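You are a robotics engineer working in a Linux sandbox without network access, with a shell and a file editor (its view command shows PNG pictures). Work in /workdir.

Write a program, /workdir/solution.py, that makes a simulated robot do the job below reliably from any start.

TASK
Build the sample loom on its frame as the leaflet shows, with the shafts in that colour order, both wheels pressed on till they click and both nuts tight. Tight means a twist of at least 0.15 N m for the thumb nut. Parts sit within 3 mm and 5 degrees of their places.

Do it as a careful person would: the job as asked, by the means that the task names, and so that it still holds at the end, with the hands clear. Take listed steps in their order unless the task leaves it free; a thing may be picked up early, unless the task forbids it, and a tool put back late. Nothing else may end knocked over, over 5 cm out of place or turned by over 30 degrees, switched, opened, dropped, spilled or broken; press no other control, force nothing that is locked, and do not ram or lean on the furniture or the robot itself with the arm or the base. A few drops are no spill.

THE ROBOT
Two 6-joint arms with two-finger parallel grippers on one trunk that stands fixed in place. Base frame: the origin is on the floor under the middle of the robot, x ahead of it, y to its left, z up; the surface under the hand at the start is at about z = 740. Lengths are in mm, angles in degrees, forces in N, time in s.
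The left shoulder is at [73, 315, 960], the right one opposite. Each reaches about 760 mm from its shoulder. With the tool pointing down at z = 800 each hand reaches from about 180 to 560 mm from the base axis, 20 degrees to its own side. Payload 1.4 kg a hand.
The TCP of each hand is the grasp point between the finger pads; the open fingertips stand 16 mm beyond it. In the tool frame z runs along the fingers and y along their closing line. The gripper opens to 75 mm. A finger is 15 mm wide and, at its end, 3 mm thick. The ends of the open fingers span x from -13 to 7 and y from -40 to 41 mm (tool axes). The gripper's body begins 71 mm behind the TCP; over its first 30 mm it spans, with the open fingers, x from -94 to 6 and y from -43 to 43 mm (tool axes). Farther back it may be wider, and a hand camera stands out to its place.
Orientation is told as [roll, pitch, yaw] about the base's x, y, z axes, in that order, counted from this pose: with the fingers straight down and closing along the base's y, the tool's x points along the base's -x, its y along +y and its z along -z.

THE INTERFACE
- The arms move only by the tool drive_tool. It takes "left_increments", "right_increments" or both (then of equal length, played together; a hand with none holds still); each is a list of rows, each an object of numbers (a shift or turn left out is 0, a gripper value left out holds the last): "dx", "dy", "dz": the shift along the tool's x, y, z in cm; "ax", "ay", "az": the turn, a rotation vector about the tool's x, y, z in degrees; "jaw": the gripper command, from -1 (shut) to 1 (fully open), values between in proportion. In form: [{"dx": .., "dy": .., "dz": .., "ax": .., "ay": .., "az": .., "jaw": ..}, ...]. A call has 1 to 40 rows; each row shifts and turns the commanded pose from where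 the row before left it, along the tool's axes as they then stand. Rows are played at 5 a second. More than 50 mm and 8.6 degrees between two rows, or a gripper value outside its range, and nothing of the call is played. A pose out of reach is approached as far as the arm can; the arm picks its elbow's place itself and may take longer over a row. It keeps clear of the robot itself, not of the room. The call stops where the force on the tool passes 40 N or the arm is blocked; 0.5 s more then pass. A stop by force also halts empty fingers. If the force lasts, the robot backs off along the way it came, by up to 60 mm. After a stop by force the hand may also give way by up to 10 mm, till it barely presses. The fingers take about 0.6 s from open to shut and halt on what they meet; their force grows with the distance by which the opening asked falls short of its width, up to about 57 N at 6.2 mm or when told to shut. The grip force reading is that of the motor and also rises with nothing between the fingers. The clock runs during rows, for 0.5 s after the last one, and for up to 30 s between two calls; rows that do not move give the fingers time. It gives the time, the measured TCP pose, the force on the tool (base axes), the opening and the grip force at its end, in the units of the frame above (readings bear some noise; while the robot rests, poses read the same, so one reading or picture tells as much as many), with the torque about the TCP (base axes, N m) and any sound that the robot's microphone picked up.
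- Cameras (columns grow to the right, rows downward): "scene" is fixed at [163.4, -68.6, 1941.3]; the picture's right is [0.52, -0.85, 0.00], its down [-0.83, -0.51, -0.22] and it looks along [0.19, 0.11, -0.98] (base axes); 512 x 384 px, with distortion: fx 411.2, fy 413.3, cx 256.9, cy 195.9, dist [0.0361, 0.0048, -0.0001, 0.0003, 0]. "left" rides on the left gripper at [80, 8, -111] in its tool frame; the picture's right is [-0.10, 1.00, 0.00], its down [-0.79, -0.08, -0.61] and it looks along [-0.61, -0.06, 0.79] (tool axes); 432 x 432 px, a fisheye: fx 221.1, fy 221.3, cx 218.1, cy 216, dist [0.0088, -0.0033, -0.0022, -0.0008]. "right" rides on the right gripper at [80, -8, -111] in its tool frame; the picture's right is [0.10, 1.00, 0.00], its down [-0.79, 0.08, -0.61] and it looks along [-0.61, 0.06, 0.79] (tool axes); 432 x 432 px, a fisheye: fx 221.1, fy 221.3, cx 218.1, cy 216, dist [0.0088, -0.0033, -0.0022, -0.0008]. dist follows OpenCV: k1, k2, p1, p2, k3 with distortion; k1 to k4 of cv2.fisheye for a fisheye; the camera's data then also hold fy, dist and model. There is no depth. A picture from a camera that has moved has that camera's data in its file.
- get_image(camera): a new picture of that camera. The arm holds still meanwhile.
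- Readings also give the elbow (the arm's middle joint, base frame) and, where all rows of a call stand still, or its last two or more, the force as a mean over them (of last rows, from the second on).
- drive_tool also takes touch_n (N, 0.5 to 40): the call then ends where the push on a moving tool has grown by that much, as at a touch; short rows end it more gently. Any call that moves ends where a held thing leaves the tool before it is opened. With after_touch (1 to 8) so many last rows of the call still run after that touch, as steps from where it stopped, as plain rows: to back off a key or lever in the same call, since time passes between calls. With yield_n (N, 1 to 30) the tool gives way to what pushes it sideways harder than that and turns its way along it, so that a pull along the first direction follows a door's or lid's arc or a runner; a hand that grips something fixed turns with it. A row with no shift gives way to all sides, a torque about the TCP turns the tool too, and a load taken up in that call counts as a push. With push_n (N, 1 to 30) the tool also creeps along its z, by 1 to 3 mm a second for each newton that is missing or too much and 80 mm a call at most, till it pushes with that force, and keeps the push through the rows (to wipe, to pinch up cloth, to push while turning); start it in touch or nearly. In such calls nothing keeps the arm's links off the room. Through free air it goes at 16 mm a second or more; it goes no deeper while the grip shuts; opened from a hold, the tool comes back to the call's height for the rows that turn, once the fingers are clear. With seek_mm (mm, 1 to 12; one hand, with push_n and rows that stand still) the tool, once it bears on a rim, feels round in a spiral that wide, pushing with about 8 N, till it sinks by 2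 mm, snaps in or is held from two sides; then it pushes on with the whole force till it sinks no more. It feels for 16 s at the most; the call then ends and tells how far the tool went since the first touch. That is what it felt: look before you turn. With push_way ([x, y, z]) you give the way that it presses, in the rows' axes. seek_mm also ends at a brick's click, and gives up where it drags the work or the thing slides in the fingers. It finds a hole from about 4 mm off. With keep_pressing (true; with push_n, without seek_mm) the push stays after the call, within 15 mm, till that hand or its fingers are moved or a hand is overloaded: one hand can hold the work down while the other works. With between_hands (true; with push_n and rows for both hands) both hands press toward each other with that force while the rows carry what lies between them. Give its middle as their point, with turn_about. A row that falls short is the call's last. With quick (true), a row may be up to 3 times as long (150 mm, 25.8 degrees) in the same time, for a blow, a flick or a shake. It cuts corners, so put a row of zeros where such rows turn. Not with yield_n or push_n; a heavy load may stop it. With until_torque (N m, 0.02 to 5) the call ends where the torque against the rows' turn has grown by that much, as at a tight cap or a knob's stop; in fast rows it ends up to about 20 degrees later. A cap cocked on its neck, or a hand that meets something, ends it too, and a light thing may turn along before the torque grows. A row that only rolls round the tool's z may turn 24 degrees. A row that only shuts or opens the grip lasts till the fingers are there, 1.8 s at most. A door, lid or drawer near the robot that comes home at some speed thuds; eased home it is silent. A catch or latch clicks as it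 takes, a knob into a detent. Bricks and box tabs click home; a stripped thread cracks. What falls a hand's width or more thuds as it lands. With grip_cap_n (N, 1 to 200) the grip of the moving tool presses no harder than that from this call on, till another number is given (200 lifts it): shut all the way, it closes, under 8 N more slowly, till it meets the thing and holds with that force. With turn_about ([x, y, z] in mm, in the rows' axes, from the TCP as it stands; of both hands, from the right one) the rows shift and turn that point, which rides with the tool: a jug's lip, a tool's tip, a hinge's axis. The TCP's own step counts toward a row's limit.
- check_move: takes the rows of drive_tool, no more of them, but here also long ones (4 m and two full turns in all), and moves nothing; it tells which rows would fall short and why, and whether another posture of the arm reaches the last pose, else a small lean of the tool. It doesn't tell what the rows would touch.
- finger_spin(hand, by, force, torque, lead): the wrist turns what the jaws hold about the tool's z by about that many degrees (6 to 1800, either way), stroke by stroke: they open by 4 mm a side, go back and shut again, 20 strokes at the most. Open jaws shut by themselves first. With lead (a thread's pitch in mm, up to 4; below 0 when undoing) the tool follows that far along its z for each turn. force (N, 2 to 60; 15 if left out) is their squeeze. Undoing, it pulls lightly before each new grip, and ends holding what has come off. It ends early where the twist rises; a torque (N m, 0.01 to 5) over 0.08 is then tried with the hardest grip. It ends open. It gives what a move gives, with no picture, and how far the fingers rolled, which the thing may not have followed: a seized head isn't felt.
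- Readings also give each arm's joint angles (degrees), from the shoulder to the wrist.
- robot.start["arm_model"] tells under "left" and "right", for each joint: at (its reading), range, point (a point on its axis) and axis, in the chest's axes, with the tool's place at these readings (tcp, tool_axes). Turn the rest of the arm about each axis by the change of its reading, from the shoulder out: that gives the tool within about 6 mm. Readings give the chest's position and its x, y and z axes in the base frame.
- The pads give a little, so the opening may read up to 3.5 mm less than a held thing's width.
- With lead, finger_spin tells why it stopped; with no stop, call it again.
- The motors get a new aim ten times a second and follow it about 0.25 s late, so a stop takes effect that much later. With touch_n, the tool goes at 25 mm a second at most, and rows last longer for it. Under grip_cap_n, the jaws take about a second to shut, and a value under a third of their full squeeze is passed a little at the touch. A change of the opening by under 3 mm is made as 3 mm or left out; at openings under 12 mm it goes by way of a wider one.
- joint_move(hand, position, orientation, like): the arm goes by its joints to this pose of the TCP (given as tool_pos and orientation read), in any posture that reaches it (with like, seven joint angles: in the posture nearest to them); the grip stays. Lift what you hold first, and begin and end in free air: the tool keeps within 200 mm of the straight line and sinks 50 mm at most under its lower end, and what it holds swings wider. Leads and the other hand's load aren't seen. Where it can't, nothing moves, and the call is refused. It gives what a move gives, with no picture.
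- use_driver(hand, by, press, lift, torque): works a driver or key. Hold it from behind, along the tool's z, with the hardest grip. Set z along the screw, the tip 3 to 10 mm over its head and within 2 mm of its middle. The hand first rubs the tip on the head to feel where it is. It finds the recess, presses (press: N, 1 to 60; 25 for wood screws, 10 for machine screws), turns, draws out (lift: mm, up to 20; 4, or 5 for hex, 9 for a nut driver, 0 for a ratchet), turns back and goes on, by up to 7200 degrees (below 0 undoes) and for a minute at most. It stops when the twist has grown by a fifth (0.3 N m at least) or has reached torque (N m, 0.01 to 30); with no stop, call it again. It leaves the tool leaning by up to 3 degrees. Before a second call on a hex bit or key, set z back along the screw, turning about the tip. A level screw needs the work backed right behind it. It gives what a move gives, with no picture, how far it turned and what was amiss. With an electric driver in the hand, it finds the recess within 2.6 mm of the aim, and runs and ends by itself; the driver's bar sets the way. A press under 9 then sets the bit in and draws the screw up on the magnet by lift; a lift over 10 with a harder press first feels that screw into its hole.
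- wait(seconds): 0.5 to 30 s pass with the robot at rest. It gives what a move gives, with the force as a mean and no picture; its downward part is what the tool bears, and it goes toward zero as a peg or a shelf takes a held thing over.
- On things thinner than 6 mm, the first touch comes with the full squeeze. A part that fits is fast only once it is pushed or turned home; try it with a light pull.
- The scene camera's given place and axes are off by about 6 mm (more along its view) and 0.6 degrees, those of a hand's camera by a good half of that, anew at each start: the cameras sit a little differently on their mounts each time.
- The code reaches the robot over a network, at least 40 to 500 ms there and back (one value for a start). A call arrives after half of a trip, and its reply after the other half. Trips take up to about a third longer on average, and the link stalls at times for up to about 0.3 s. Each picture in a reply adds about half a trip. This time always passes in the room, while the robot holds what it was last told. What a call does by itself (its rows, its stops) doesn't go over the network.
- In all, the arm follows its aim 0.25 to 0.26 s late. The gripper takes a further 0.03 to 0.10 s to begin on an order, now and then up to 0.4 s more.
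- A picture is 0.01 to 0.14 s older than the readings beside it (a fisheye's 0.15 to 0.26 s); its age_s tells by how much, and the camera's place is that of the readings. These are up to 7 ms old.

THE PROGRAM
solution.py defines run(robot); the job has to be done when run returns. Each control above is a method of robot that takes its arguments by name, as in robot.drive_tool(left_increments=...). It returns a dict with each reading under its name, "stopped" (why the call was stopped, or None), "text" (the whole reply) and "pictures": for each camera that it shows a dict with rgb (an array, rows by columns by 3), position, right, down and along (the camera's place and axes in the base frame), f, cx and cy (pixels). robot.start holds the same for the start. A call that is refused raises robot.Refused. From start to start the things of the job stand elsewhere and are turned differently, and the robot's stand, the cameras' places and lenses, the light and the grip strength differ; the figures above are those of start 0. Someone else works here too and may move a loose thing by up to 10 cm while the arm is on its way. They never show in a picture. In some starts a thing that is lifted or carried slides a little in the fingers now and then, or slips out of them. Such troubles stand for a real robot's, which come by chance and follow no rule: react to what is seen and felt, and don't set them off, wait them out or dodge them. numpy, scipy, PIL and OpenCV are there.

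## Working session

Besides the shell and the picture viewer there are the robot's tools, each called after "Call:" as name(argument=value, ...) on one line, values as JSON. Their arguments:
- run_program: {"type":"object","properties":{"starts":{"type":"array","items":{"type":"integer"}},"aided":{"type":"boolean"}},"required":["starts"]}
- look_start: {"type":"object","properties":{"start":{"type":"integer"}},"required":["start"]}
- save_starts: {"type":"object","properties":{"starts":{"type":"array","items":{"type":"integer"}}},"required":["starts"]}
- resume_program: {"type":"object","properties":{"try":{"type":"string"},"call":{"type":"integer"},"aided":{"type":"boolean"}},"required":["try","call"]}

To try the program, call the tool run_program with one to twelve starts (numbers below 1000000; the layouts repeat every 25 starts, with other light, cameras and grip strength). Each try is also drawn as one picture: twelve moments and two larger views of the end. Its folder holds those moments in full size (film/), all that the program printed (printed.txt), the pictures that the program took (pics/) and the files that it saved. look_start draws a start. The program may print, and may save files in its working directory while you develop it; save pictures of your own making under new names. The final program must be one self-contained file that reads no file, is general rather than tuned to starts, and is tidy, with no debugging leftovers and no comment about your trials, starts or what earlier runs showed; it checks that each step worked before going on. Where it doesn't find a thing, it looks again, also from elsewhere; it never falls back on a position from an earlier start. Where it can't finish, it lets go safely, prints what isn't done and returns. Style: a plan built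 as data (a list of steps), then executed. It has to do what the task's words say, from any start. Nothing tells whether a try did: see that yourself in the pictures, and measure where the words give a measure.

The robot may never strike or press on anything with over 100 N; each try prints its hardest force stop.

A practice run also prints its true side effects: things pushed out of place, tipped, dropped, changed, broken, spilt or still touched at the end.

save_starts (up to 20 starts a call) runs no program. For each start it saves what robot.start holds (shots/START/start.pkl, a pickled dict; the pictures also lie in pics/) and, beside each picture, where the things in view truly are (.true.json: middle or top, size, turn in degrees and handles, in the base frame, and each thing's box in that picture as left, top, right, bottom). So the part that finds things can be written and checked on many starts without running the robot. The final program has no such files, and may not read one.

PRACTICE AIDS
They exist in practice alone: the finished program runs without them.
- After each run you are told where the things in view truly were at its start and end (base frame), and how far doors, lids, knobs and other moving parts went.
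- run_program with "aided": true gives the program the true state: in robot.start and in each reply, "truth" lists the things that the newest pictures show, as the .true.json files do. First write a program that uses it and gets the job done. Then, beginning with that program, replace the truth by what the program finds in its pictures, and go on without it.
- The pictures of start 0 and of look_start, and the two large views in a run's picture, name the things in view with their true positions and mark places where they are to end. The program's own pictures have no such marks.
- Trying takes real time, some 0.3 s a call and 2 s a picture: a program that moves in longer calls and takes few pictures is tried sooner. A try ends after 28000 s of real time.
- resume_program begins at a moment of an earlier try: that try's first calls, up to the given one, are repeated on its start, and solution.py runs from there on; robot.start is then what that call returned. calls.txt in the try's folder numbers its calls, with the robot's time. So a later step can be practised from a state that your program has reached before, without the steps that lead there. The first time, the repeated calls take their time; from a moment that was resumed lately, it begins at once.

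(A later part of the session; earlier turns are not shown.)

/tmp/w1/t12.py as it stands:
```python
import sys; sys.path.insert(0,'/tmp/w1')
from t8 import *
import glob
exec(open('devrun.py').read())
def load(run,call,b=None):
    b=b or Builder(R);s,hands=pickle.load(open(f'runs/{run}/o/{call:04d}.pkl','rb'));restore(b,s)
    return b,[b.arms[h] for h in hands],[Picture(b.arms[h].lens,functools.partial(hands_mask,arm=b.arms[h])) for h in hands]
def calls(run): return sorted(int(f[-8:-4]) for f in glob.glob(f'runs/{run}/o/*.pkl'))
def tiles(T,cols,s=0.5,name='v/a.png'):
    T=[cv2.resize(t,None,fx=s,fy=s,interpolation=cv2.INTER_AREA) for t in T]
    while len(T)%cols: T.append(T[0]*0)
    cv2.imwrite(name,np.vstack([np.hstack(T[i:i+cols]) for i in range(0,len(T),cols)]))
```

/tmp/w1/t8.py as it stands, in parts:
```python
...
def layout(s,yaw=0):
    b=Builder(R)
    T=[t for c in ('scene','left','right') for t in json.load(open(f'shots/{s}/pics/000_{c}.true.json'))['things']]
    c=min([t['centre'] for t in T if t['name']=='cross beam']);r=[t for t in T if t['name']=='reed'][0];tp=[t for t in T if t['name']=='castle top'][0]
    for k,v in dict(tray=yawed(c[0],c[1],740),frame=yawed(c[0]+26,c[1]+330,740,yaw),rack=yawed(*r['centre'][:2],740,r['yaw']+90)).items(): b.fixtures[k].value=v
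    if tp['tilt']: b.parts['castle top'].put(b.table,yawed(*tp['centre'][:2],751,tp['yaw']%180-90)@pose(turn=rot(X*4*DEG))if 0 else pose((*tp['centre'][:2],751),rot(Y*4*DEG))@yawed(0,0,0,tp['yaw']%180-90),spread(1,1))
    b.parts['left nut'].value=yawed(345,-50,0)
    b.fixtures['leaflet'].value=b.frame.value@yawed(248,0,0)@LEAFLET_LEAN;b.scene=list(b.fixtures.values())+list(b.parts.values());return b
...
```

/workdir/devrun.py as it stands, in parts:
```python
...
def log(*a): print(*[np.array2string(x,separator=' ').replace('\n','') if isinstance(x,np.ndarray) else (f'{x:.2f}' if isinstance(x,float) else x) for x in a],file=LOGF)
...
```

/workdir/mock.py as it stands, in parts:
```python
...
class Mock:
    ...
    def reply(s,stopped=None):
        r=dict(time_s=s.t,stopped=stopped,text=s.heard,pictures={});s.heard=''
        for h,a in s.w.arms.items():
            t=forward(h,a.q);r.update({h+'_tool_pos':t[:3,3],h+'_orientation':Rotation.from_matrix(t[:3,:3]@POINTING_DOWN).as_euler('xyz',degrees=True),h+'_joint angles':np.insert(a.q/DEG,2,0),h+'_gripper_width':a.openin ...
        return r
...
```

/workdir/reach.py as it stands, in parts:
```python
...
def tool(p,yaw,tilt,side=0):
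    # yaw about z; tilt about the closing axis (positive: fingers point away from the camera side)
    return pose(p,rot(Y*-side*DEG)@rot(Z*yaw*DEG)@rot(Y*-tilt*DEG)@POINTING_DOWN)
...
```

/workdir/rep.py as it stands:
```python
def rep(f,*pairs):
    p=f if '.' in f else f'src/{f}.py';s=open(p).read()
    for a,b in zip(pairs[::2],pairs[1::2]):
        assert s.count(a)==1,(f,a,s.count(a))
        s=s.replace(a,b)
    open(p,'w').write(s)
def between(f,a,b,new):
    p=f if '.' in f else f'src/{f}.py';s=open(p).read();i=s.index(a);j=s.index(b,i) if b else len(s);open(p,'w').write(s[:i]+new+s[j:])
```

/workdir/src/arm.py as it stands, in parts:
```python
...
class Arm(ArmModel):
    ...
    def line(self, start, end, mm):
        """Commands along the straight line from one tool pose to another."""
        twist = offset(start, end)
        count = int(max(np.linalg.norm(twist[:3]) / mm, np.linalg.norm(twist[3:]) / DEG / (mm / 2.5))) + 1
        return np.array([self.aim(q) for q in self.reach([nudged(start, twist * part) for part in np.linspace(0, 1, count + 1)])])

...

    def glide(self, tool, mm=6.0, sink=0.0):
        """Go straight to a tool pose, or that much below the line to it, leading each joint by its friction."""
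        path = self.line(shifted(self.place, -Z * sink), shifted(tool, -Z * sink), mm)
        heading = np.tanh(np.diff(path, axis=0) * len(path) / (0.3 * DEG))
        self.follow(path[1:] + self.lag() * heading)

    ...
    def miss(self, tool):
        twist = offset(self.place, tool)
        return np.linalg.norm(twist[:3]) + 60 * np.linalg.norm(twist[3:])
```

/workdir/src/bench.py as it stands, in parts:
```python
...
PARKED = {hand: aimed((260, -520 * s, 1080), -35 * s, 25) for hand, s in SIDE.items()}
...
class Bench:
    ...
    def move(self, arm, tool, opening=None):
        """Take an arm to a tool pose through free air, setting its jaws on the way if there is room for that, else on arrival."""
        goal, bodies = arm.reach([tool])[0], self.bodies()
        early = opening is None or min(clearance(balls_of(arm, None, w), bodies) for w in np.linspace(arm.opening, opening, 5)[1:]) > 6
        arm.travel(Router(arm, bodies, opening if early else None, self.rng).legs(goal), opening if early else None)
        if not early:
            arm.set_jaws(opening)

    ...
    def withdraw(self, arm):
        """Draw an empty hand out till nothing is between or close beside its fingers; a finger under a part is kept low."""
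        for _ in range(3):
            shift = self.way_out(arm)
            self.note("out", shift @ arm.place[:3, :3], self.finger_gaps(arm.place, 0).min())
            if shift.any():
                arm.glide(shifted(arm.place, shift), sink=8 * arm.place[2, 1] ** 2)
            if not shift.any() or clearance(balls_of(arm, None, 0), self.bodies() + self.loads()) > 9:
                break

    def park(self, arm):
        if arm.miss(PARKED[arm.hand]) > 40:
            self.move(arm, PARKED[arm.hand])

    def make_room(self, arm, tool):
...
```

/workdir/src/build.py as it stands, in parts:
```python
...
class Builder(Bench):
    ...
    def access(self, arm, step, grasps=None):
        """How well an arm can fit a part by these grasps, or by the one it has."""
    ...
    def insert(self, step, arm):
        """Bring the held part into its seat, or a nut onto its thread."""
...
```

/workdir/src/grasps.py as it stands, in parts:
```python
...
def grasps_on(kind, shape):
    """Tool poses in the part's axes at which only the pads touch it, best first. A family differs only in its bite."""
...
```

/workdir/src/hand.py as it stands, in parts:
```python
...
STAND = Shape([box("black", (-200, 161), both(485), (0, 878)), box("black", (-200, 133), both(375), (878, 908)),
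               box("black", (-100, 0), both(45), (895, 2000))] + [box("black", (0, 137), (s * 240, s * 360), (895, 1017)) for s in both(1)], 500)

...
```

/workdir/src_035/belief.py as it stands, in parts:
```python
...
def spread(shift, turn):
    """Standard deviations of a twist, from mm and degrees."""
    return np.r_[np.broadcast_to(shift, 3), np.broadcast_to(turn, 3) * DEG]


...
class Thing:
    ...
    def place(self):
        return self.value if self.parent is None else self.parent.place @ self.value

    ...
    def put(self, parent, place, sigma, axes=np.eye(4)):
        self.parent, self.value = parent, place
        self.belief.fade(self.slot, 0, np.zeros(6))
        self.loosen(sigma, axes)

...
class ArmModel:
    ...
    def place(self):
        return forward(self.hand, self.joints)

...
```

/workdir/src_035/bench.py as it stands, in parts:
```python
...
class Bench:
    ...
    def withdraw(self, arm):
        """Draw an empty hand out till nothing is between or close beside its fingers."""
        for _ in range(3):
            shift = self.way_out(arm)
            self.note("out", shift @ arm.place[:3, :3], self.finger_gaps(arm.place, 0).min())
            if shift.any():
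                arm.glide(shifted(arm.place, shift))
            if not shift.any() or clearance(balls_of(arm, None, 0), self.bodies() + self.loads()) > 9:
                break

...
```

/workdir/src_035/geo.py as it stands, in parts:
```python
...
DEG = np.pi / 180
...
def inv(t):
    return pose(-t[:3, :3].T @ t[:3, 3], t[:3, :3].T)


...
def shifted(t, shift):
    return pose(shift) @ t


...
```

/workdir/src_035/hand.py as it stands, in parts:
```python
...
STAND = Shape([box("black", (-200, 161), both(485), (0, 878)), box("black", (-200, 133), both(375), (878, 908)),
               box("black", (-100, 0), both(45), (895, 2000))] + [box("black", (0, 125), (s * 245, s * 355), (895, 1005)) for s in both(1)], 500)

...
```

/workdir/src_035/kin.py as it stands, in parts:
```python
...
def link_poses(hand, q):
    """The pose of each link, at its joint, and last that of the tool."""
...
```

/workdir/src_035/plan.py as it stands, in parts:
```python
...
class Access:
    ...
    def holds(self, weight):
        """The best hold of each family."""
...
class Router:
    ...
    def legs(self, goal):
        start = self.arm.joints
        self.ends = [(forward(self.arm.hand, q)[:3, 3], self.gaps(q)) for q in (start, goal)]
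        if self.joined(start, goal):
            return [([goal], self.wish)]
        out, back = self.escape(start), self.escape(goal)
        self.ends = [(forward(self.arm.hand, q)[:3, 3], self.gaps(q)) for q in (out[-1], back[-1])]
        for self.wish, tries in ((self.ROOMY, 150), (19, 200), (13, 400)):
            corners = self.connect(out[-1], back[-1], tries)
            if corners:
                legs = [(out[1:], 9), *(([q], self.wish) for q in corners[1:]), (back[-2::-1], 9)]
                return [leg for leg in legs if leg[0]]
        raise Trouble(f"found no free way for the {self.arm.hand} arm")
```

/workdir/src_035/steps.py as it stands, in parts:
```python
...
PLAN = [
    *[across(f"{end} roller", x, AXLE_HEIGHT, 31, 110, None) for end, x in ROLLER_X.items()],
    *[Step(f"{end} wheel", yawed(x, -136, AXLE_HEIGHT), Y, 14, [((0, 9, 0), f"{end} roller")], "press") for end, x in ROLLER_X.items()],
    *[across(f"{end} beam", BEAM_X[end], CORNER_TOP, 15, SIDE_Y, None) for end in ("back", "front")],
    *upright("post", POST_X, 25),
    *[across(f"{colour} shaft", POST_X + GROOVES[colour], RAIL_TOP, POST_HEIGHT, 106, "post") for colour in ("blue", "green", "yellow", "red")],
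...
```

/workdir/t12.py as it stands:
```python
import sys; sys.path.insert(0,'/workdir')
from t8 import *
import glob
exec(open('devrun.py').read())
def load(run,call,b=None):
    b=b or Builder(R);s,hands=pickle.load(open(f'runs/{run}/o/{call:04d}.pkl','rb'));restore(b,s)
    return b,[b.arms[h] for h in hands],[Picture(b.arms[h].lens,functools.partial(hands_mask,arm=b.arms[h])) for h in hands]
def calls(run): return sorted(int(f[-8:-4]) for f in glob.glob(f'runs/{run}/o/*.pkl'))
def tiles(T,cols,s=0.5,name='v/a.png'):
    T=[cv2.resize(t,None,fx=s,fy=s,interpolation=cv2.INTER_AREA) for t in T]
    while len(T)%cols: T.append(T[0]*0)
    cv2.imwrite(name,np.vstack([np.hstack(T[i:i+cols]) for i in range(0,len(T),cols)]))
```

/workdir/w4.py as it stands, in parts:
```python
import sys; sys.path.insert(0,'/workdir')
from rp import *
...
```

```bash
cd /workdir; cat > /tmp/e.py <<'E'
from rep import *
rep('hand','(0, 137), (s * 240, s * 360), (895, 1017)','(0, 125), (s * 245, s * 355), (895, 1005)')
rep('plan','((self.ROOMY, 150), (19, 200), (13, 400))','((self.ROOMY, 150), (19, 200), (13, 300), (8, 400))')
rep('bench','''        if arm.miss(PARKED[arm.hand]) > 40:
            self.move(arm, PARKED[arm.hand])
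''','''        """Take an arm out of the way; if that fails, the other one goes first."""
        if arm.miss(PARKED[arm.hand]) > 40:
            try:
                self.move(arm, PARKED[arm.hand])
            except Trouble:
                if arm.other.load is not None or arm.other.miss(PARKED[arm.other.hand]) < 40:
                    raise
                self.move(arm.other, PARKED[arm.other.hand])
                self.move(arm, PARKED[arm.hand])
''')
rep('bench','''its fingers; a finger under a part is kept low."""''','''its fingers."""''',', sink=8 * arm.place[2, 1] ** 2)',')')
rep('arm','''mm=6.0, sink=0.0):
        """Go straight to a tool pose, or that much below the line to it, leading each joint by its friction."""
        path = self.line(shifted(self.place, -Z * sink), shifted(tool, -Z * sink), mm)''','''mm=6.0):
        """Go straight to a tool pose, leading each joint by its friction."""
        path = self.line(self.place, tool, mm)''')
E
PYTHONPATH=. python3 /tmp/e.py; ls shots | tr '\n' ' '; cat > /tmp/c.py <<'E'
import sys; sys.path.insert(0,'/workdir')
from t8 import *
for s in range(int(sys.argv[1]),25,2):
    try: b=layout(s)
    except Exception as e: print(s,'no',e);continue
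    for st in PLAN[:4]: b.parts[st.part].put(b.frame,st.seat,spread(1,1))
    st=PLAN[4];part=b.parts[st.part];G=grasps_on(part.kind,part.shape)
    out=[]
    for arm in b.arms.values():
        for name,g in (('X',[g for g in G if g.width==22]),('Z',[g for g in G if g.width==18])):
            h=sorted(b.access(arm,st,g).holds(2),key=lambda h:h.cost)
            out.append(f'{arm.hand[0]}{name} '+(f'n={len(h)} c={h[0].cost:.1f} p={h[0].grasp.tool[:3,3].round()} z={h[0].grasp.tool[:3,2].round(1)}' if h else '-'))
    print(s,b.frame.place[:2,3].round(),' | '.join(out),flush=True)
E
OMP_NUM_THREADS=1 timeout 100 python3 /tmp/c.py 0 > /tmp/c0 & OMP_NUM_THREADS=1 timeout 100 python3 /tmp/c.py 1 > /tmp/c1; wait; cat /tmp/c0 /tmp/c1 | sed 's/  */ /g; s/\. / /g'; for r in runs/03[456]_start*; do echo -n "$r "; awk '/=== back beam/{f=1} /=== front beam/{f=0} f' $r/log.txt | grep -e 'chain' -e 'seated?' | tail -n +1 | sed 's/  */ /g; s/\. / /g' | awk '/chain/{c=$0} /seated/{print c; print $0; exit}' | cut -d' ' -f4- | tr '\n' ' ' | cut -c1-190; echo; done | grep -v '^$'
```

```text
0 1 10 11 12 13 14 15 16 17 18 19 2 20 21 22 23 24 3 4 5 6 7 8 9 0 [432 0.] lX n=4 c=3.7 p=[0 6 9.] z=[ 0 -0.9 -0.5] | lZ n=14 c=2.4 p=[-5 2 9.] z=[1 0 0.] | rX n=22 c=4.0 p=[ 0 -6 9.] z=[ 0 0.9 -0.5] | rZ n=14 c=2.4 p=[-5 -2 9.] z=[1 0 0.]
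2 [ 482 -100.] lX - | lZ n=14 c=3.3 p=[-4 -3 9.] z=[1 0.2 0 ] | rX - | rZ n=14 c=3.0 p=[-5 -2 9.] z=[1 0 0.]
4 [ 382 -100.] lX n=2 c=2.4 p=[0 6 9.] z=[ 0 -0.9 -0.5] | lZ n=14 c=2.1 p=[-5 2 9.] z=[1 0 0.] | rX n=92 c=0.8 p=[0 3 9.] z=[ 0 0.3 -0.9] | rZ -
6 [432 -50.] lX - | lZ n=14 c=2.2 p=[-5 2 9.] z=[1 0 0.] | rX n=16 c=3.4 p=[ 0 -6 9.] z=[ 0 0.9 -0.5] | rZ n=6 c=3.2 p=[-5 -2 9.] z=[1 0 0.]
8 [432 -50.] lX - | lZ n=14 c=2.2 p=[-5 2 9.] z=[1 0 0.] | rX n=16 c=3.4 p=[ 0 -6 9.] z=[ 0 0.9 -0.5] | rZ n=6 c=3.2 p=[-5 -2 9.] z=[1 0 0.]
10 [382 0.] lX n=32 c=1.4 p=[ 0 5 10.] z=[ 0 -0.8 -0.6] | lZ n=6 c=3.2 p=[-5 2 9.] z=[1 0 0.] | rX n=58 c=1.4 p=[ 0 -5 10.] z=[ 0 0.8 -0.6] | rZ n=6 c=3.2 p=[-5 -2 9.] z=[1 0 0.]
12 [ 432 -200.] lX - | lZ - | rX - | rZ -
14 [482 -50.] lX - | lZ n=14 c=2.3 p=[-5 2 9.] z=[1 0 0.] | rX - | rZ n=14 c=2.4 p=[-5 -2 9.] z=[1 0 0.]
16 [ 432 -150.] lX - | lZ n=12 c=3.4 p=[-4 -3 9.] z=[1 0.2 0 ] | rX - | rZ -
18 [ 382 -100.] lX n=4 c=2.4 p=[0 6 9.] z=[ 0 -0.9 -0.5] | lZ n=14 c=2.1 p=[-5 2 9.] z=[1 0 0.] | rX n=92 c=0.8 p=[0 3 9.] z=[ 0 0.3 -0.9] | rZ -
20 [ 432 -100.] lX - | lZ n=14 c=2.5 p=[-5 2 9.] z=[1 0 0.] | rX n=6 c=3.6 p=[ 0 -6 9.] z=[ 0 0.9 -0.5] | rZ -
22 [432 0.] lX n=4 c=3.7 p=[0 6 9.] z=[ 0 -0.9 -0.5] | lZ n=14 c=2.4 p=[-5 2 9.] z=[1 0 0.] | rX n=22 c=4.0 p=[ 0 -6 9.] z=[ 0 0.9 -0.5] | rZ n=14 c=2.4 p=[-5 -2 9.] z=[1 0 0.]
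24 [ 382 -150.] lX n=2 c=4.5 p=[0 6 9.] z=[ 0 -0.9 -0.5] | lZ n=14 c=2.7 p=[-5 2 9.] z=[1 0 0.] | rX n=98 c=0.6 p=[0 3 9.] z=[ 0 0.3 -0.9] | rZ -
1 [482 -50.] lX - | lZ n=14 c=2.3 p=[-5 2 9.] z=[1 0 0.] | rX - | rZ n=14 c=2.4 p=[-5 -2 9.] z=[1 0 0.]
3 [ 430 -115.] lX n=2 c=6.5 p=[ 0 55 10.] z=[ 0 -0.9 -0.3] | lZ n=14 c=2.7 p=[-5 2 9.] z=[1 0 0.] | rX n=6 c=3.7 p=[ 0 -6 9.] z=[ 0 0.9 -0.5] | rZ -
5 [ 432 -100.] lX - | lZ n=14 c=2.5 p=[-5 2 9.] z=[1 0 0.] | rX n=6 c=3.6 p=[ 0 -6 9.] z=[ 0 0.9 -0.5] | rZ -
7 [ 432 -150.] lX - | lZ n=12 c=3.4 p=[-4 -3 9.] z=[1 0.2 0 ] | rX - | rZ -
9 [ 432 -150.] lX - | lZ n=12 c=3.4 p=[-4 -3 9.] z=[1 0.2 0 ] | rX - | rZ -
11 [ 482 -150.] lX - | lZ n=2 c=6.0 p=[-4 -3 9.] z=[1 0.2 0 ] | rX - | rZ n=4 c=4.5 p=[-5 -2 9.] z=[1 0 0.]
13 [ 478 -139.] lX - | lZ n=8 c=4.1 p=[-4 -3 9.] z=[1 0.2 0 ] | rX - | rZ n=4 c=4.3 p=[-5 -2 9.] z=[1 0 0.]
15 [ 482 -150.] lX - | lZ n=2 c=6.0 p=[-4 -3 9.] z=[1 0.2 0 ] | rX - | rZ n=4 c=4.5 p=[-5 -2 9.] z=[1 0 0.]
17 [ 479 -107.] lX - | lZ n=12 c=3.4 p=[-4 -3 9.] z=[1 0.2 0 ] | rX - | rZ n=12 c=3.2 p=[-5 -2 9.] z=[1 0 0.]
19 [382 -50.] lX n=18 c=1.8 p=[ 0 5 10.] z=[ 0 -0.8 -0.6] | lZ n=14 c=2.5 p=[-5 2 9.] z=[1 0 0.] | rX n=74 c=1.2 p=[ 0 -5 11.] z=[ 0 0.6 -0.8] | rZ -
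21 [ 432 -150.] lX - | lZ n=12 c=3.4 p=[-4 -3 9.] z=[1 0.2 0 ] | rX - | rZ -
23 [ 482 -100.] lX - | lZ n=14 c=3.3 p=[-4 -3 9.] z=[1 0.2 0 ] | rX - | rZ n=14 c=3.0 p=[-5 -2 9.] z=[1 0 0.]
runs/034_start52 chain left c=0.0 p=[3 3 9.] z=[-1 -0.2 0 ] y=[-0 -0 -1.] | seated? [[ 1.7 -0.8 0 ] [ 1.4 -0.8 0 ]] [1.8 2.4] 172.31 0.34 
runs/034_start56 chain left c=0.0 p=[ 3 -4 9.] z=[-1 0.2 -0 ] y=[-0 -0 1.] | seated? [[0.8 0 0 ] [0.1 0 0 ]] [-0.2 0.4] 148.76 0.84 
runs/034_start58 chain left c=0.0 p=[5 0 9.] z=[-1 0 -0.] y=[-0 -0 1.] | seated? [[0.6 0 0 ] [1.1 0 0 ]] [-0 -0.7] 117.57 0.94 
runs/034_start60 chain right c=0.0 p=[ 0 -47 20.] z=[ 0 0.3 -0.9] y=[ 1 -0 -0.] | seated? [[ 0.7 -0 0 ] [ 0.8 -0 0 ]] [-0.2 -0.1] 183.13 0.90 
runs/034_start61 
runs/034_start64 chain left c=0.0 p=[-3 4 9.] z=[ 1 -0 0.] y=[-0 -0 1.] | seated? [[0.1 0.3 0 ] [1.4 0.3 0 ]] [ 0.1 -0.5] 120.28 0.90 
runs/034_start66 chain left c=0.0 p=[-3 -3 9.] z=[ 1 0.2 -0 ] y=[-0 0 -1.] | seated? [[2 1.3 0 ] [2.3 1.3 0 ]] [2.1 2.1] 168.29 0.77 
runs/034_start67 chain left c=0.0 p=[5 2 9.] z=[-1 -0.2 -0 ] y=[ 0 -0 -1.] | seated? [[ 1.1 -0.9 0 ] [ 1 -0.7 0 ]] [11.6 3 ] 111.03 0.93 
runs/034_start71 chain left c=0.0 p=[-4 -3 9.] z=[1 0.2 0 ] y=[ 0 0 -1.] | seated? [[ 0.3 -0.4 0 ] [-0.3 -0.2 0 ]] [ 1.7 11.7] 172.41 0.84 
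runs/034_start73 chain left c=0.0 p=[5 4 9.] z=[-1 -0.2 -0 ] y=[ 0 -0 -1.] | seated? [[2 0.5 0 ] [1.7 0.7 0 ]] [0.8 7.6] 159.51 0.88 
runs/035_start301 chain left c=0.0 p=[-4 3 9.] z=[ 1 -0 -0.] y=[0 0 1.] | seated? [[0.6 0.2 0 ] [0.4 0.2 0 ]] [-0.1 0 ] 132.62 0.96 
runs/035_start305 chain left c=0.0 p=[ 4 -3 9.] z=[-1 0.2 -0 ] y=[-0 0 1.] | seated? [[0.5 0.2 0 ] [0.2 0.2 0 ]] [-0.4 0 ] 151.98 0.88 
runs/035_start309 chain left c=0.0 p=[-4 -3 9.] z=[1 0.2 0 ] y=[-0 0 -1.] | seated? [[1 0.5 0 ] [0.6 0.5 0 ]] [ 0.2 -0.4] 120.80 0.92 
runs/035_start313 chain left c=0.0 p=[2 4 9.] z=[-1 -0.2 0 ] y=[ 0 -0 -1.] | seated? [[ 1.2 0.4 0 ] [-0.3 0.4 0 ]] [-0.3 0.3] 167.43 0.94 
runs/035_start315 chain left c=0.0 p=[-9 -4 9.] z=[1 0.2 0 ] y=[ 0 -0 -1.] | seated? [[ 0.2 -0.8 0 ] [ 0.7 -0.8 0 ]] [1.4 0.4] 123.99 0.88 
runs/035_start318 chain right c=0.0 p=[-0 2 18.] z=[-0 -0 -1.] y=[ 1 0 -0.] | seated? [[0.5 0.1 0 ] [0 0.1 0 ]] [-0.5 -0.3] 193.86 0.90 
runs/035_start319 chain right c=0.0 p=[ -0 -42 17.] z=[-0 -0 -1.] y=[ 1 -0 -0.] | seated? [[0.7 0.3 0 ] [0.4 0.3 0 ]] [-0.2 -0.2] 135.99 0.92 
runs/035_start320 chain left c=0.0 p=[-4 -4 9.] z=[1 0.2 0 ] y=[ 0 0 -1.] | seated? [[0.9 0.3 0 ] [1.3 0.3 0 ]] [ 0.1 -0.6] 169.45 0.92 
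runs/035_start322 chain left c=0.0 p=[-3 2 9.] z=[ 1 -0 -0.] y=[0 0 1.] | seated? [[-1.6 -0.2 0 ] [ 2.5 0.1 0 ]] [ 5.3 15.1] 140.77 0.42 
runs/035_start324 chain right c=0.0 p=[ 0 2 17.] z=[ 0 0 -1.] y=[1 0 0.] | seated? [[0.7 0.4 0 ] [0.4 0.4 0 ]] [-0 -0.5] 183.16 0.90 
runs/036_start402 chain left c=0.0 p=[-4 -4 9.] z=[1 0.2 0 ] y=[ 0 -0 -1.] | seated? [[ 3.3 -1 0 ] [ 3 -1 0 ]] [11 11.6] 188.05 0.64 
runs/036_start403 chain left c=0.0 p=[-4 -2 9.] z=[ 1 0.2 -0 ] y=[-0 0 -1.] | seated? [[ 0.1 -1.9 0 ] [-17.1 -1.3 0 ]] [2.7 6.2] 159.03 0.62 
runs/036_start404 chain right c=0.0 p=[-0 2 18.] z=[-0 0 -1.] y=[1 0 0.] | seated? [[ 0.1 -0.5 0 ] [ 0.2 -0.5 0 ]] [-0.7 -0.1] 181.64 0.88 
runs/036_start406 chain left c=0.0 p=[-4 4 9.] z=[ 1 -0 0.] y=[-0 -0 1.] | seated? [[ 5 -0.3 0 ] [ 1.5 -0.2 0 ]] [ 3.3 -0.2] 119.07 0.72 
runs/036_start407 chain left c=0.0 p=[4 3 9.] z=[-1 -0.2 -0 ] y=[ 0 0 -1.] | seated? [[0.6 0.6 0 ] [0.5 0.6 0 ]] [-0.8 -0.4] 152.58 0.94 
runs/036_start408 chain left c=0.0 p=[ 6 -2 9.] z=[-1 -0 -0.] y=[-0 0 1.] | seated? [[ 0.1 0.3 0 ] [-0 0.3 0 ]] [ 0.1 -0.2] 104.37 0.85 
runs/036_start411 chain left c=0.0 p=[1 3 9.] z=[-1 -0.2 -0 ] y=[ 0 -0 -1.] | seated? [[-0.2 0.3 0 ] [-0.1 0.3 0 ]] [0.2 0.1] 124.03 0.93 
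runs/036_start417 chain left c=0.0 p=[-5 -2 9.] z=[1 0.1 0 ] y=[ 0 0 -1.] | seated? [[ 0.4 -5.7 0 ] [-14.5 -5.1 0 ]] [ 3.3 -2.5] 152.30 0.41 
runs/036_start421 chain left c=0.0 p=[-4 2 9.] z=[ 1 -0.2 0 ] y=[-0 -0 1.] | seated? [[1.5 0.2 0 ] [0.2 0.2 0 ]] [-0.1 0.5] 166.96 0.90 
runs/036_start423 chain left c=0.0 p=[4 6 9.] z=[-1 -0.2 -0 ] y=[ 0 -0 -1.] | seated? [[ 3.3 3.3 0 ] [-10.8 3.9 0 ]] [2.9 9 ] 138.44 0.61 
```

```bash
cd /workdir; grep -n "_X\b.*=\|CORNER_TOP.*=\|AXLE_HEIGHT.*=" src/kit.py | head; sed -n 1,200p src/kit.py | grep -n -A14 "def frame_shape\|\"frame\":" | head -40; ls runs/036_start417 runs/036_start417/film | tr '\n' ' ' | cut -c1-900; echo; sed -n '420,432p' runs/036_start417/calls.txt | cut -c1-420; awk '/=== back beam/{f=1} f' runs/036_start417/log.txt | grep -n -B8 -m1 'seated?' | cut -c1-150; ls -d runs/*start* | awk -F'start' '$2%25==12'
```

```text
4:RAIL_TOP, CORNER_TOP, AXLE_HEIGHT, SIDE_Y = 75.2, 100.3, 58.0, 113.0
5:ROLLER_X, BEAM_X = {"front": -112.0, "back": 108.0}, {"front": -149.0, "back": 149.0}
6:POST_X, ARM_X = 18.0, -70.0
68:        "frame": frame_solids(), "tray": tray_solids(), "rack": rack_solids(), "leaflet": [box("cloth", (0, 1), both(210.5), (0, 302.5))],
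69-        "roller": [rod("cloth", 1, (0, 0), 15.3, both(87)), rod("wood", 1, (0, 0), 13.7, both(100.3)),
70-                   rod("steel", 1, (0, 0), 5.7, (-126.5, 127)), rod("steel", 1, (0, 0), 4.6, (-140, -126.5))],
71-        "wheel": [rod("black", 1, (0, 0), 23.6, both(9)), rod("hole", 1, (0, 0), 4.8, both(9.1))],
72-        "beam": [box("wood", both(11), both(125), (0, 18))] + holes(SIDE_Y, 4.4, 18),
73-        "post": grooved("wood", 44, POST_HEIGHT, GROOVES.values(), 25) + [rod("steel", 2, (0, 0), 2.9, (POST_HEIGHT, 168.7))],
74-        "top": [box("wood", (s * 38, s * 51), both(128), (0, 12)) for s in both(1)]
75-        + [box("wood", both(38), (s * 89, s * 128), (0, 12)) for s in both(1)] + holes(SIDE_Y, 3.8, 12),
76-        "nut": [rod("brass", 2, (0, 0), 13.85, (7, 16)), rod("brass", 2, (0, 0), 6.8, (0, 7)), rod("hole", 2, (0, 0), 3.3, (-0.1, 16.1))],
77-        "arm": grooved("dark", 13, ARM_HEIGHT, [0], 7) + [rod("peg", 2, (0, 4), 3.3, (ARM_HEIGHT, 107.5))],
78-        "reed": sash("black", 93),
79-        "cap": [box("dark", both(12), both(128), (0, 18)), box("dark", both(6.8), both(38), (18, 34))] + holes(117, 4.1, 18)}
80-    for colour, y in KNOBS.items():
81-        solids[colour] = sash(colour, 100) + [box(colour, both(4), (y - 8, y + 8), (100, 164)),
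82-                                              box(colour, both(6.3), (y - 12, y + 12), (164, 188))]
runs/036_start417: calls.txt cp_1032.pkl cp_1083.pkl cp_1127.pkl cp_1152.pkl cp_133.pkl cp_247.pkl cp_315.pkl cp_48.pkl cp_617.pkl cp_666.pkl cp_710.pkl cp_797.pkl cp_865.pkl cp_89.pkl cp_949.pkl film film.png log.txt o pics printed.txt solution.py  runs/036_start417/film: 00_0s.png 01_59s.png 02_119s.png 03_243s.png 04_383s.png 05_597s.png 06_830s.png 07_1033s.png 08_1278s.png 09_1744s.png 10_2151s.png 11_2609s.png 

420 966.7 s drive_tool
421 968.9 s drive_tool
422 973.2 s drive_tool
423 979.4 s drive_tool
424 981.2 s drive_tool
425 982.8 s drive_tool
426 984.3 s drive_tool
427 985.6 s wait
428 985.9 s get_image
429 989.7 s drive_tool
430 990.9 s drive_tool
431 991.9 s joint_move
432 993.2 s wait
58- 444  1016s entered [[ 0.8 -0.3  0. ] [ 0.5 -0.3  0. ]] [10.5 13.3] 5
59- 445  1022s worked 2.00 [[ 1.3  0.1  0. ] [-1.8  0.2  0. ]] [ 4.6 -0. ]
60- 446  1023s glided [[ 2.  -0.4  0. ] [ 0.6 -0.4  0. ]] [1.4 1.6]
61- 449  1025s look beam 2 share 0.94 seen 106 
62- 449  1025s    at [[ 1.3 -0.3] [ 1.2 -0.3]] [1.1 1.3] [-0.   0.  -0.   0.2 -0.1  0.1]
63- 451  1028s out [ -0.   0. -32.] -8.79
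64- 452  1030s out [  0.6 -28.3 -14.9] 1.22
65- 456  1034s look beam 2 share 0.41 seen 152 WIDE
66: 456  1034s seated? [[  0.4  -5.7   0. ] [-14.5  -5.1   0. ]] [ 3.3 -2.5] 152.30 0.41
runs/011_start12
runs/023_start112
runs/024_start137
runs/025_start137
runs/026_start137
```

```bash
cd /workdir; cat > /tmp/d.py <<'E'
import sys; sys.path.insert(0,'/workdir')
from t12 import *
import re
b=Builder(R)
for run in sorted(glob.glob('runs/03[56]_start*')):
    run=run[5:];L=open('runs/'+run+'/log.txt').read().split('\n')
    i=[k for k,l in enumerate(L) if '=== back beam' in l][0];j=[k for k,l in enumerate(L) if k>i and 'seated?' in l][0]
    if 'chain left' not in [l for l in L[i:j] if 'chain' in l][-1]: continue
    c1=int(L[j].split()[0]);cs=calls(run);c0=[c for c in cs if c<c1][-1]
    print(run,[re.sub(' +',' ',l[11:]) for l in L[i:j] if ' out ' in l][-3:],re.sub(' +',' ',L[j][11:]))
    for c in (c0,c1):
        load(run,c,b);a=b.arms['left'];F=inv(b.frame.place)@a.place
        w=(inv(b.frame.place)@link_poses('left',a.joints)[3])[:3,3]
        print('   ',c,'tcp',F[:3,3],'pitch',round(np.degrees(np.arcsin(F[2,2])),1),'roll',round(np.degrees(np.arcsin(F[2,0])),1),'wrist',w,'q',a.q/DEG,'cmd-q',(a.known_command-a.q)/DEG if a.known_command is not None else None,'open',round(a.opening),'F',np.array(a.reply['left_wrist_force']) if 'left_wrist_force' in a.reply else '')
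E
python3 /tmp/d.py | sed 's/  */ /g'; python3 -c "
import cv2
a=cv2.imread('runs/036_start417/film/07_1033s.png');print(a.shape);cv2.imwrite('v/a.png',a)"
```

```text
035_start301 [' out [ -0. 0. -40.] -7.57'] seated? [[0.6 0.2 0. ] [0.4 0.2 0. ]] [-0.1 0. ] 132.62 0.96
 384 tcp [145. 2.8 110.7] pitch 0.3 roll -0.7 wrist [-75. 11.2 110.7] q [ 43.7 83.2 54.6 -45.9 132.8 -89.5] cmd-q [ 0. 1.1 -0.9 -1.2 0.1 -0.4] open 18 F [-1.3 1.2 0.9]
 390 tcp [109.9 3.4 121.3] pitch 0.9 roll -1.1 wrist [-108. 14.7 118.5] q [ 46.4 75.8 69.2 -54.1 135.3 -89.7] cmd-q [ 0.5 -0.1 1.2 -1.1 0.7 0.1] open 29 F [ 1.7 -2.2 -0.4]
035_start305 [' out [ -0. 0. -40.] -8.99', ' out [-0. -0. -8.] 7.28'] seated? [[0.5 0.2 0. ] [0.2 0.2 0. ]] [-0.4 0. ] 151.98 0.88
 391 tcp [147.6 3.8 109.2] pitch -0.0 roll -0.0 wrist [-73.8 49.9 109.9] q [ 48.6 78.2 65.9 -50.2 127.5 -87.1] cmd-q [ 0.2 0.6 -0.5 0.6 0.3 0.5] open 18 F [-0.4 -0.4 1.2]
 398 tcp [109.1 17.1 123.7] pitch 1.4 roll -1.4 wrist [-110.1 65.4 118.8] q [ 50.9 70.3 82.2 -60.4 129.9 -86.9] cmd-q [ 0.4 -0.7 0.4 -0.8 0.6 -0.1] open 25 F [ 0.4 -0.9 -0.8]
035_start309 [' out [ 0. -0. -40.] -8.46', ' out [-0. 0. -8.] 6.81'] seated? [[1. 0.5 0. ] [0.6 0.5 0. ]] [ 0.2 -0.4] 120.80 0.92
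 399 tcp [146.2 -4.6 109.3] pitch 0.2 roll 0.0 wrist [-71.6 68.7 109.9] q [ 50.7 84.1 52.2 -43.5 150.3 92.3] cmd-q [ 0.2 0.6 -0.6 -0.9 0.6 0.3] open 18 F [-1.8 1.9 1.3]
 406 tcp [111.1 -5.5 128.3] pitch 1.2 roll 2.1 wrist [-103.6 66.4 121.8] q [ 54. 77.5 63.9 -50.6 154.7 92.4] cmd-q [ 0.4 -0.8 0.8 -0.6 0.3 0.2] open 26 F [ 0.2 -1.5 -0.5]
035_start313 [' out [ -0.1 -6.9 -39.4] -6.89'] seated? [[ 1.2 0.4 0. ] [-0.3 0.4 0. ]] [-0.3 0.3] 167.43 0.94
 334 tcp [146.2 -3.6 109.7] pitch 0.1 roll -0.1 wrist [-74.2 68.9 111.1] q [ 48.5 89.5 39.2 -39.8 147.3 91.4] cmd-q [ 0.2 1.6 -2.4 -0.5 1. 0. ] open 18 F [-1.7 2.1 0.7]
 340 tcp [112.3 -4.2 122.2] pitch 0.5 roll 0.6 wrist [-105.4 70.4 120.9] q [ 51.2 80.6 56.3 -48.7 150. 91.6] cmd-q [ 0.6 -0.4 0.3 -0.1 0.7 0.2] open 25 F [ 1. -1.6 -0.3]
035_start315 [' out [ -0. 0. -32.] -8.86', ' out [ 0.2 -14. -7.7] 10.20'] seated? [[ 0.2 -0.8 0. ] [ 0.7 -0.8 0. ]] [1.4 0.4] 123.99 0.88
 426 tcp [140.8 -5. 110. ] pitch -0.6 roll 0.2 wrist [-80.3 65.1 114. ] q [ 48.2 92.9 32.1 -32.3 148.1 90.6] cmd-q [ 0.2 1.4 -1.6 -1.3 1. 0.2] open 18 F [-1.6 2.1 0.5]
 433 tcp [105.8 -8.8 132. ] pitch -0.1 roll 1.1 wrist [-112.4 65.2 132.6] q [ 51.1 80.8 53.6 -42.5 150.5 90.8] cmd-q [ 0.3 -0.9 0.3 -0.5 0.7 -0.1] open 34 F [ 1.7 -1.8 -1. ]
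035_start320 [' out [ -0. -0. -40.] -8.10', ' out [ 0. -0. -8.] 7.13'] seated? [[0.9 0.3 0. ] [1.3 0.3 0. ]] [ 0.1 -0.6] 169.45 0.92
 367 tcp [145.1 -3. 109.7] pitch -0.3 roll 0.1 wrist [-75.2 68.1 112.6] q [ 49.3 73.2 76.4 -58.9 150.1 87.7] cmd-q [ 0.2 1.1 -1.1 -1.6 0.5 -0.1] open 18 F [-0.3 1.2 -0.1]
 374 tcp [109.8 -2.1 124. ] pitch 0.6 roll 1.9 wrist [-107.5 69.6 120.7] q [ 52.6 68.3 85.8 -65. 153.9 88.1] cmd-q [ 0.5 -0.7 0.4 -0.1 0.6 0.2] open 26 F [ 1. -1. -0.2]
035_start322 [' out [ -0. -0. -40.] -8.32', ' out [-0.1 1.4 -7.9] 7.52'] seated? [[-1.6 -0.2 0. ] [ 2.5 0.1 0. ]] [ 5.3 15.1] 140.77 0.42
 384 tcp [146.7 2. 109.9] pitch 0.8 roll -0.7 wrist [-73.5 12.6 107.3] q [ 43.4 69.3 89. -69.7 131.5 -88.2] cmd-q [ 0. 0.7 -0.8 -0.6 0.4 -0.1] open 18 F [-4.1 2.1 1.3]
 391 tcp [107. 8.6 125.9] pitch 2.0 roll -2.2 wrist [-109.5 18.9 118.6] q [ 46.7 63.7 99.9 -76.7 135.6 -88.1] cmd-q [ 0.3 -0.6 0.2 -1. 0.2 -0.2] open 26 F [ 1.5 -0.2 -1.3]
036_start402 [' out [ -0. 0. -40.] -8.97'] seated? [[ 3.3 -1. 0. ] [ 3. -1. 0. ]] [11. 11.6] 188.05 0.64
 380 tcp [144.9 0.6 109.8] pitch 0.0 roll -0.1 wrist [-80. 66.9 111.5] q [ 44.2 81.3 57.5 -45.3 145.6 93.2] cmd-q [ 0.1 1.5 -1.5 -2. 0.6 -0. ] open 17 F [-6.7 3.1 0.2]
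 386 tcp [114.6 -1. 127.7] pitch 1.5 roll 2.4 wrist [-108. 65.4 120.3] q [ 46.8 75.5 68.3 -52.8 148.9 93.6] cmd-q [ 0.9 1.1 0.8 -0.5 0.3 0.1] open 26 F [ 0.4 -0.8 0.1]
036_start403 [' out [ -0. -0. -40.] -8.15', ' out [ -0. -0. -16.] 5.55'] seated? [[ 0.1 -1.9 0. ] [-17.1 -1.3 0. ]] [2.7 6.2] 159.03 0.62
 376 tcp [145.2 -3.8 110.5] pitch 0.0 roll 0.3 wrist [-75.8 64.8 111.2] q [ 49.2 73.3 76.3 -59.1 149.6 90.1] cmd-q [-0. -0.8 1. 0.6 -0.5 0.8] open 18 F [ 1.1 -0.4 0. ]
 383 tcp [112.1 -3.5 128.1] pitch 1.0 roll 3.0 wrist [-105.8 59.4 121.2] q [ 52.6 69. 83.4 -64.1 155.8 90.9] cmd-q [ 1. 0.2 1.2 -2.3 0.2 -0.4] open 26 F [ 2.5 -0.2 -0.5]
036_start406 [' out [ 0. -0. -40.] -7.14', ' out [ -0.1 2.8 -15.8] 5.08'] seated? [[ 5. -0.3 0. ] [ 1.5 -0.2 0. ]] [ 3.3 -0.2] 119.07 0.72
 396 tcp [144.9 3.5 109.4] pitch 0.2 roll 0.2 wrist [-71.1 15.4 109. ] q [ 48. 73.7 76.3 -60.8 137.6 -87.3] cmd-q [-0.1 0.8 -0.9 -1. 0.3 0. ] open 18 F [-1.9 1.7 0.3]
 403 tcp [105.3 10.3 128.4] pitch 2.5 roll -2.9 wrist [-106.1 20. 118.8] q [ 51.4 67.9 87.4 -69.9 142.3 -87.1] cmd-q [ 0.5 0.1 1. -0.8 0.3 -0.2] open 26 F [ 1.8 -0.9 -0.2]
036_start407 [' out [ 0. 0. -40.] -8.75', ' out [ 0.3 -11.4 -21.1] -0.46'] seated? [[0.6 0.6 0. ] [0.5 0.6 0. ]] [-0.8 -0.4] 152.58 0.94
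 401 tcp [145.7 -2.5 108.5] pitch -0.3 roll -0.2 wrist [-71.9 71.3 111.8] q [ 51.1 81.9 56.6 -46.1 150.4 90. ] cmd-q [ 0. 1.1 -1.1 -1.7 0.6 0.1] open 17 F [-2.5 2.4 0. ]
 408 tcp [104.6 0.2 121.3] pitch 0.2 roll 1.4 wrist [-109.7 71.8 120.9] q [ 54.9 75. 69.8 -53.2 155.6 90.9] cmd-q [ 0.5 -0.8 0.5 -1.5 0.4 -0.2] open 26 F [ 1.3 -1.9 -1.2]
036_start408 [' out [ -0. -0. -40.] -8.81'] seated? [[ 0.1 0.3 0. ] [-0. 0.3 0. ]] [ 0.1 -0.2] 104.37 0.85
 367 tcp [143.5 1.7 109.5] pitch 0.1 roll 0.1 wrist [-73. 12.6 110.2] q [ 47.8 76.5 69.8 -52.7 137.8 -93.9] cmd-q [-0. 0.8 -0.8 -1.2 0.1 -0.1] open 18 F [-2.3 0.9 1.1]
 373 tcp [113.3 6.7 123.9] pitch 1.7 roll -2.2 wrist [-100.4 16.9 118.6] q [ 50.4 71.3 79.6 -59.7 141. -93.4] cmd-q [ 1.1 1.2 1. -1. 0.4 -0.2] open 29 F [ 1.8 -1.1 -0.3]
036_start411 [' out [ -0. 0. -40.] -7.55', ' out [ 0.2 -7.6 -14.1] 5.92', ' out [0. 0. 0.] 14'] seated? [[-0.2 0.3 0. ] [-0.1 0.3 0. ]] [0.2 0.1] 124.03 0.93
 402 tcp [147.9 -3.1 109.5] pitch 0.1 roll 0.0 wrist [-72.4 68.9 110. ] q [ 48.3 90.8 37.1 -39.8 147.7 89.2] cmd-q [ 0.1 0.8 -0.9 -0. 0.6 0.6] open 18 F [-3.8 4.7 0.6]
 409 tcp [104. -6.7 130.8] pitch 1.7 roll 2.7 wrist [-112.5 67.1 120.8] q [ 52.1 80.4 57.1 -52.5 151.8 89.2] cmd-q [ 0.4 -0.2 -0.4 0.4 0.8 0.1] open 25 F [ 1.4 -1.5 -0.6]
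036_start417 [' out [0. 0. 0.] 14', ' out [ -0. 0. -32.] -8.79', ' out [ 0.6 -28.3 -14.9] 1.22'] seated? [[ 0.4 -5.7 0. ] [-14.5 -5.1 0. ]] [ 3.3 -2.5] 152.30 0.41
 449 tcp [144.7 -2.5 111. ] pitch 0.5 roll 0.0 wrist [-78.5 76. 109.4] q [ 43.2 78.9 64.3 -53.8 137.8 87.9] cmd-q [ 0.2 0.9 -0.8 -1.3 0.6 0.8] open 18 F [-3.3 3. 0.6]
 456 tcp [109.1 3.4 132.7] pitch 0.6 roll -0.1 wrist [-112.3 80.6 131. ] q [ 45.7 69.9 78.8 -59.3 141.6 87.7] cmd-q [ 0.3 -1.4 0.1 -0.4 0. -0. ] open 29 F [ 1.1 -0.9 -1.1]
036_start421 [' out [0. 0. 0.] 14', ' out [ -0. 0. -40.] -8.83', ' out [-0.1 1.4 -7.9] 8.54'] seated? [[1.5 0.2 0. ] [0.2 0.2 0. ]] [-0.1 0.5] 166.96 0.90
 433 tcp [145.5 2.6 109.9] pitch 0.1 roll -0.1 wrist [-71. 47.9 110.6] q [ 52.5 88.4 42.3 -38.7 131.7 -91.1] cmd-q [ 0. 1.3 -1.5 0.8 0.2 0.1] open 18 F [-1. 1.7 0.7]
 440 tcp [107.8 14.2 128.8] pitch 3.0 roll -3.0 wrist [-105.7 59.4 118.2] q [ 55.1 78.3 62.8 -53.1 134.9 -91. ] cmd-q [ 0.4 0.1 0.4 -0.2 0.4 -0.1] open 26 F [ 0.3 -0.4 -0.5]
036_start423 [' out [ -0. 0. -40.] -8.79', ' out [ 0.1 -2.8 -15.8] 3.96'] seated? [[ 3.3 3.3 0. ] [-10.8 3.9 0. ]] [2.9 9. ] 138.44 0.61
 385 tcp [146.3 -4.4 109.9] pitch 0.4 roll 0.3 wrist [-77.4 62.7 108.6] q [ 43.8 79.7 62.6 -54.6 141. 89.4] cmd-q [ 0.2 0.8 -0.8 -1.1 0.3 0.2] open 18 F [-1.1 2.3 0. ]
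 392 tcp [111.2 -2.3 129.2] pitch 1.8 roll 2.4 wrist [-109.9 61.6 118.8] q [ 46.9 73.5 74.1 -62.5 146. 89.2] cmd-q [ 0.8 -0.1 1. -1.4 0.3 0.2] open 26 F [ 1. -0.8 -1.4]
(400, 640, 3)
```

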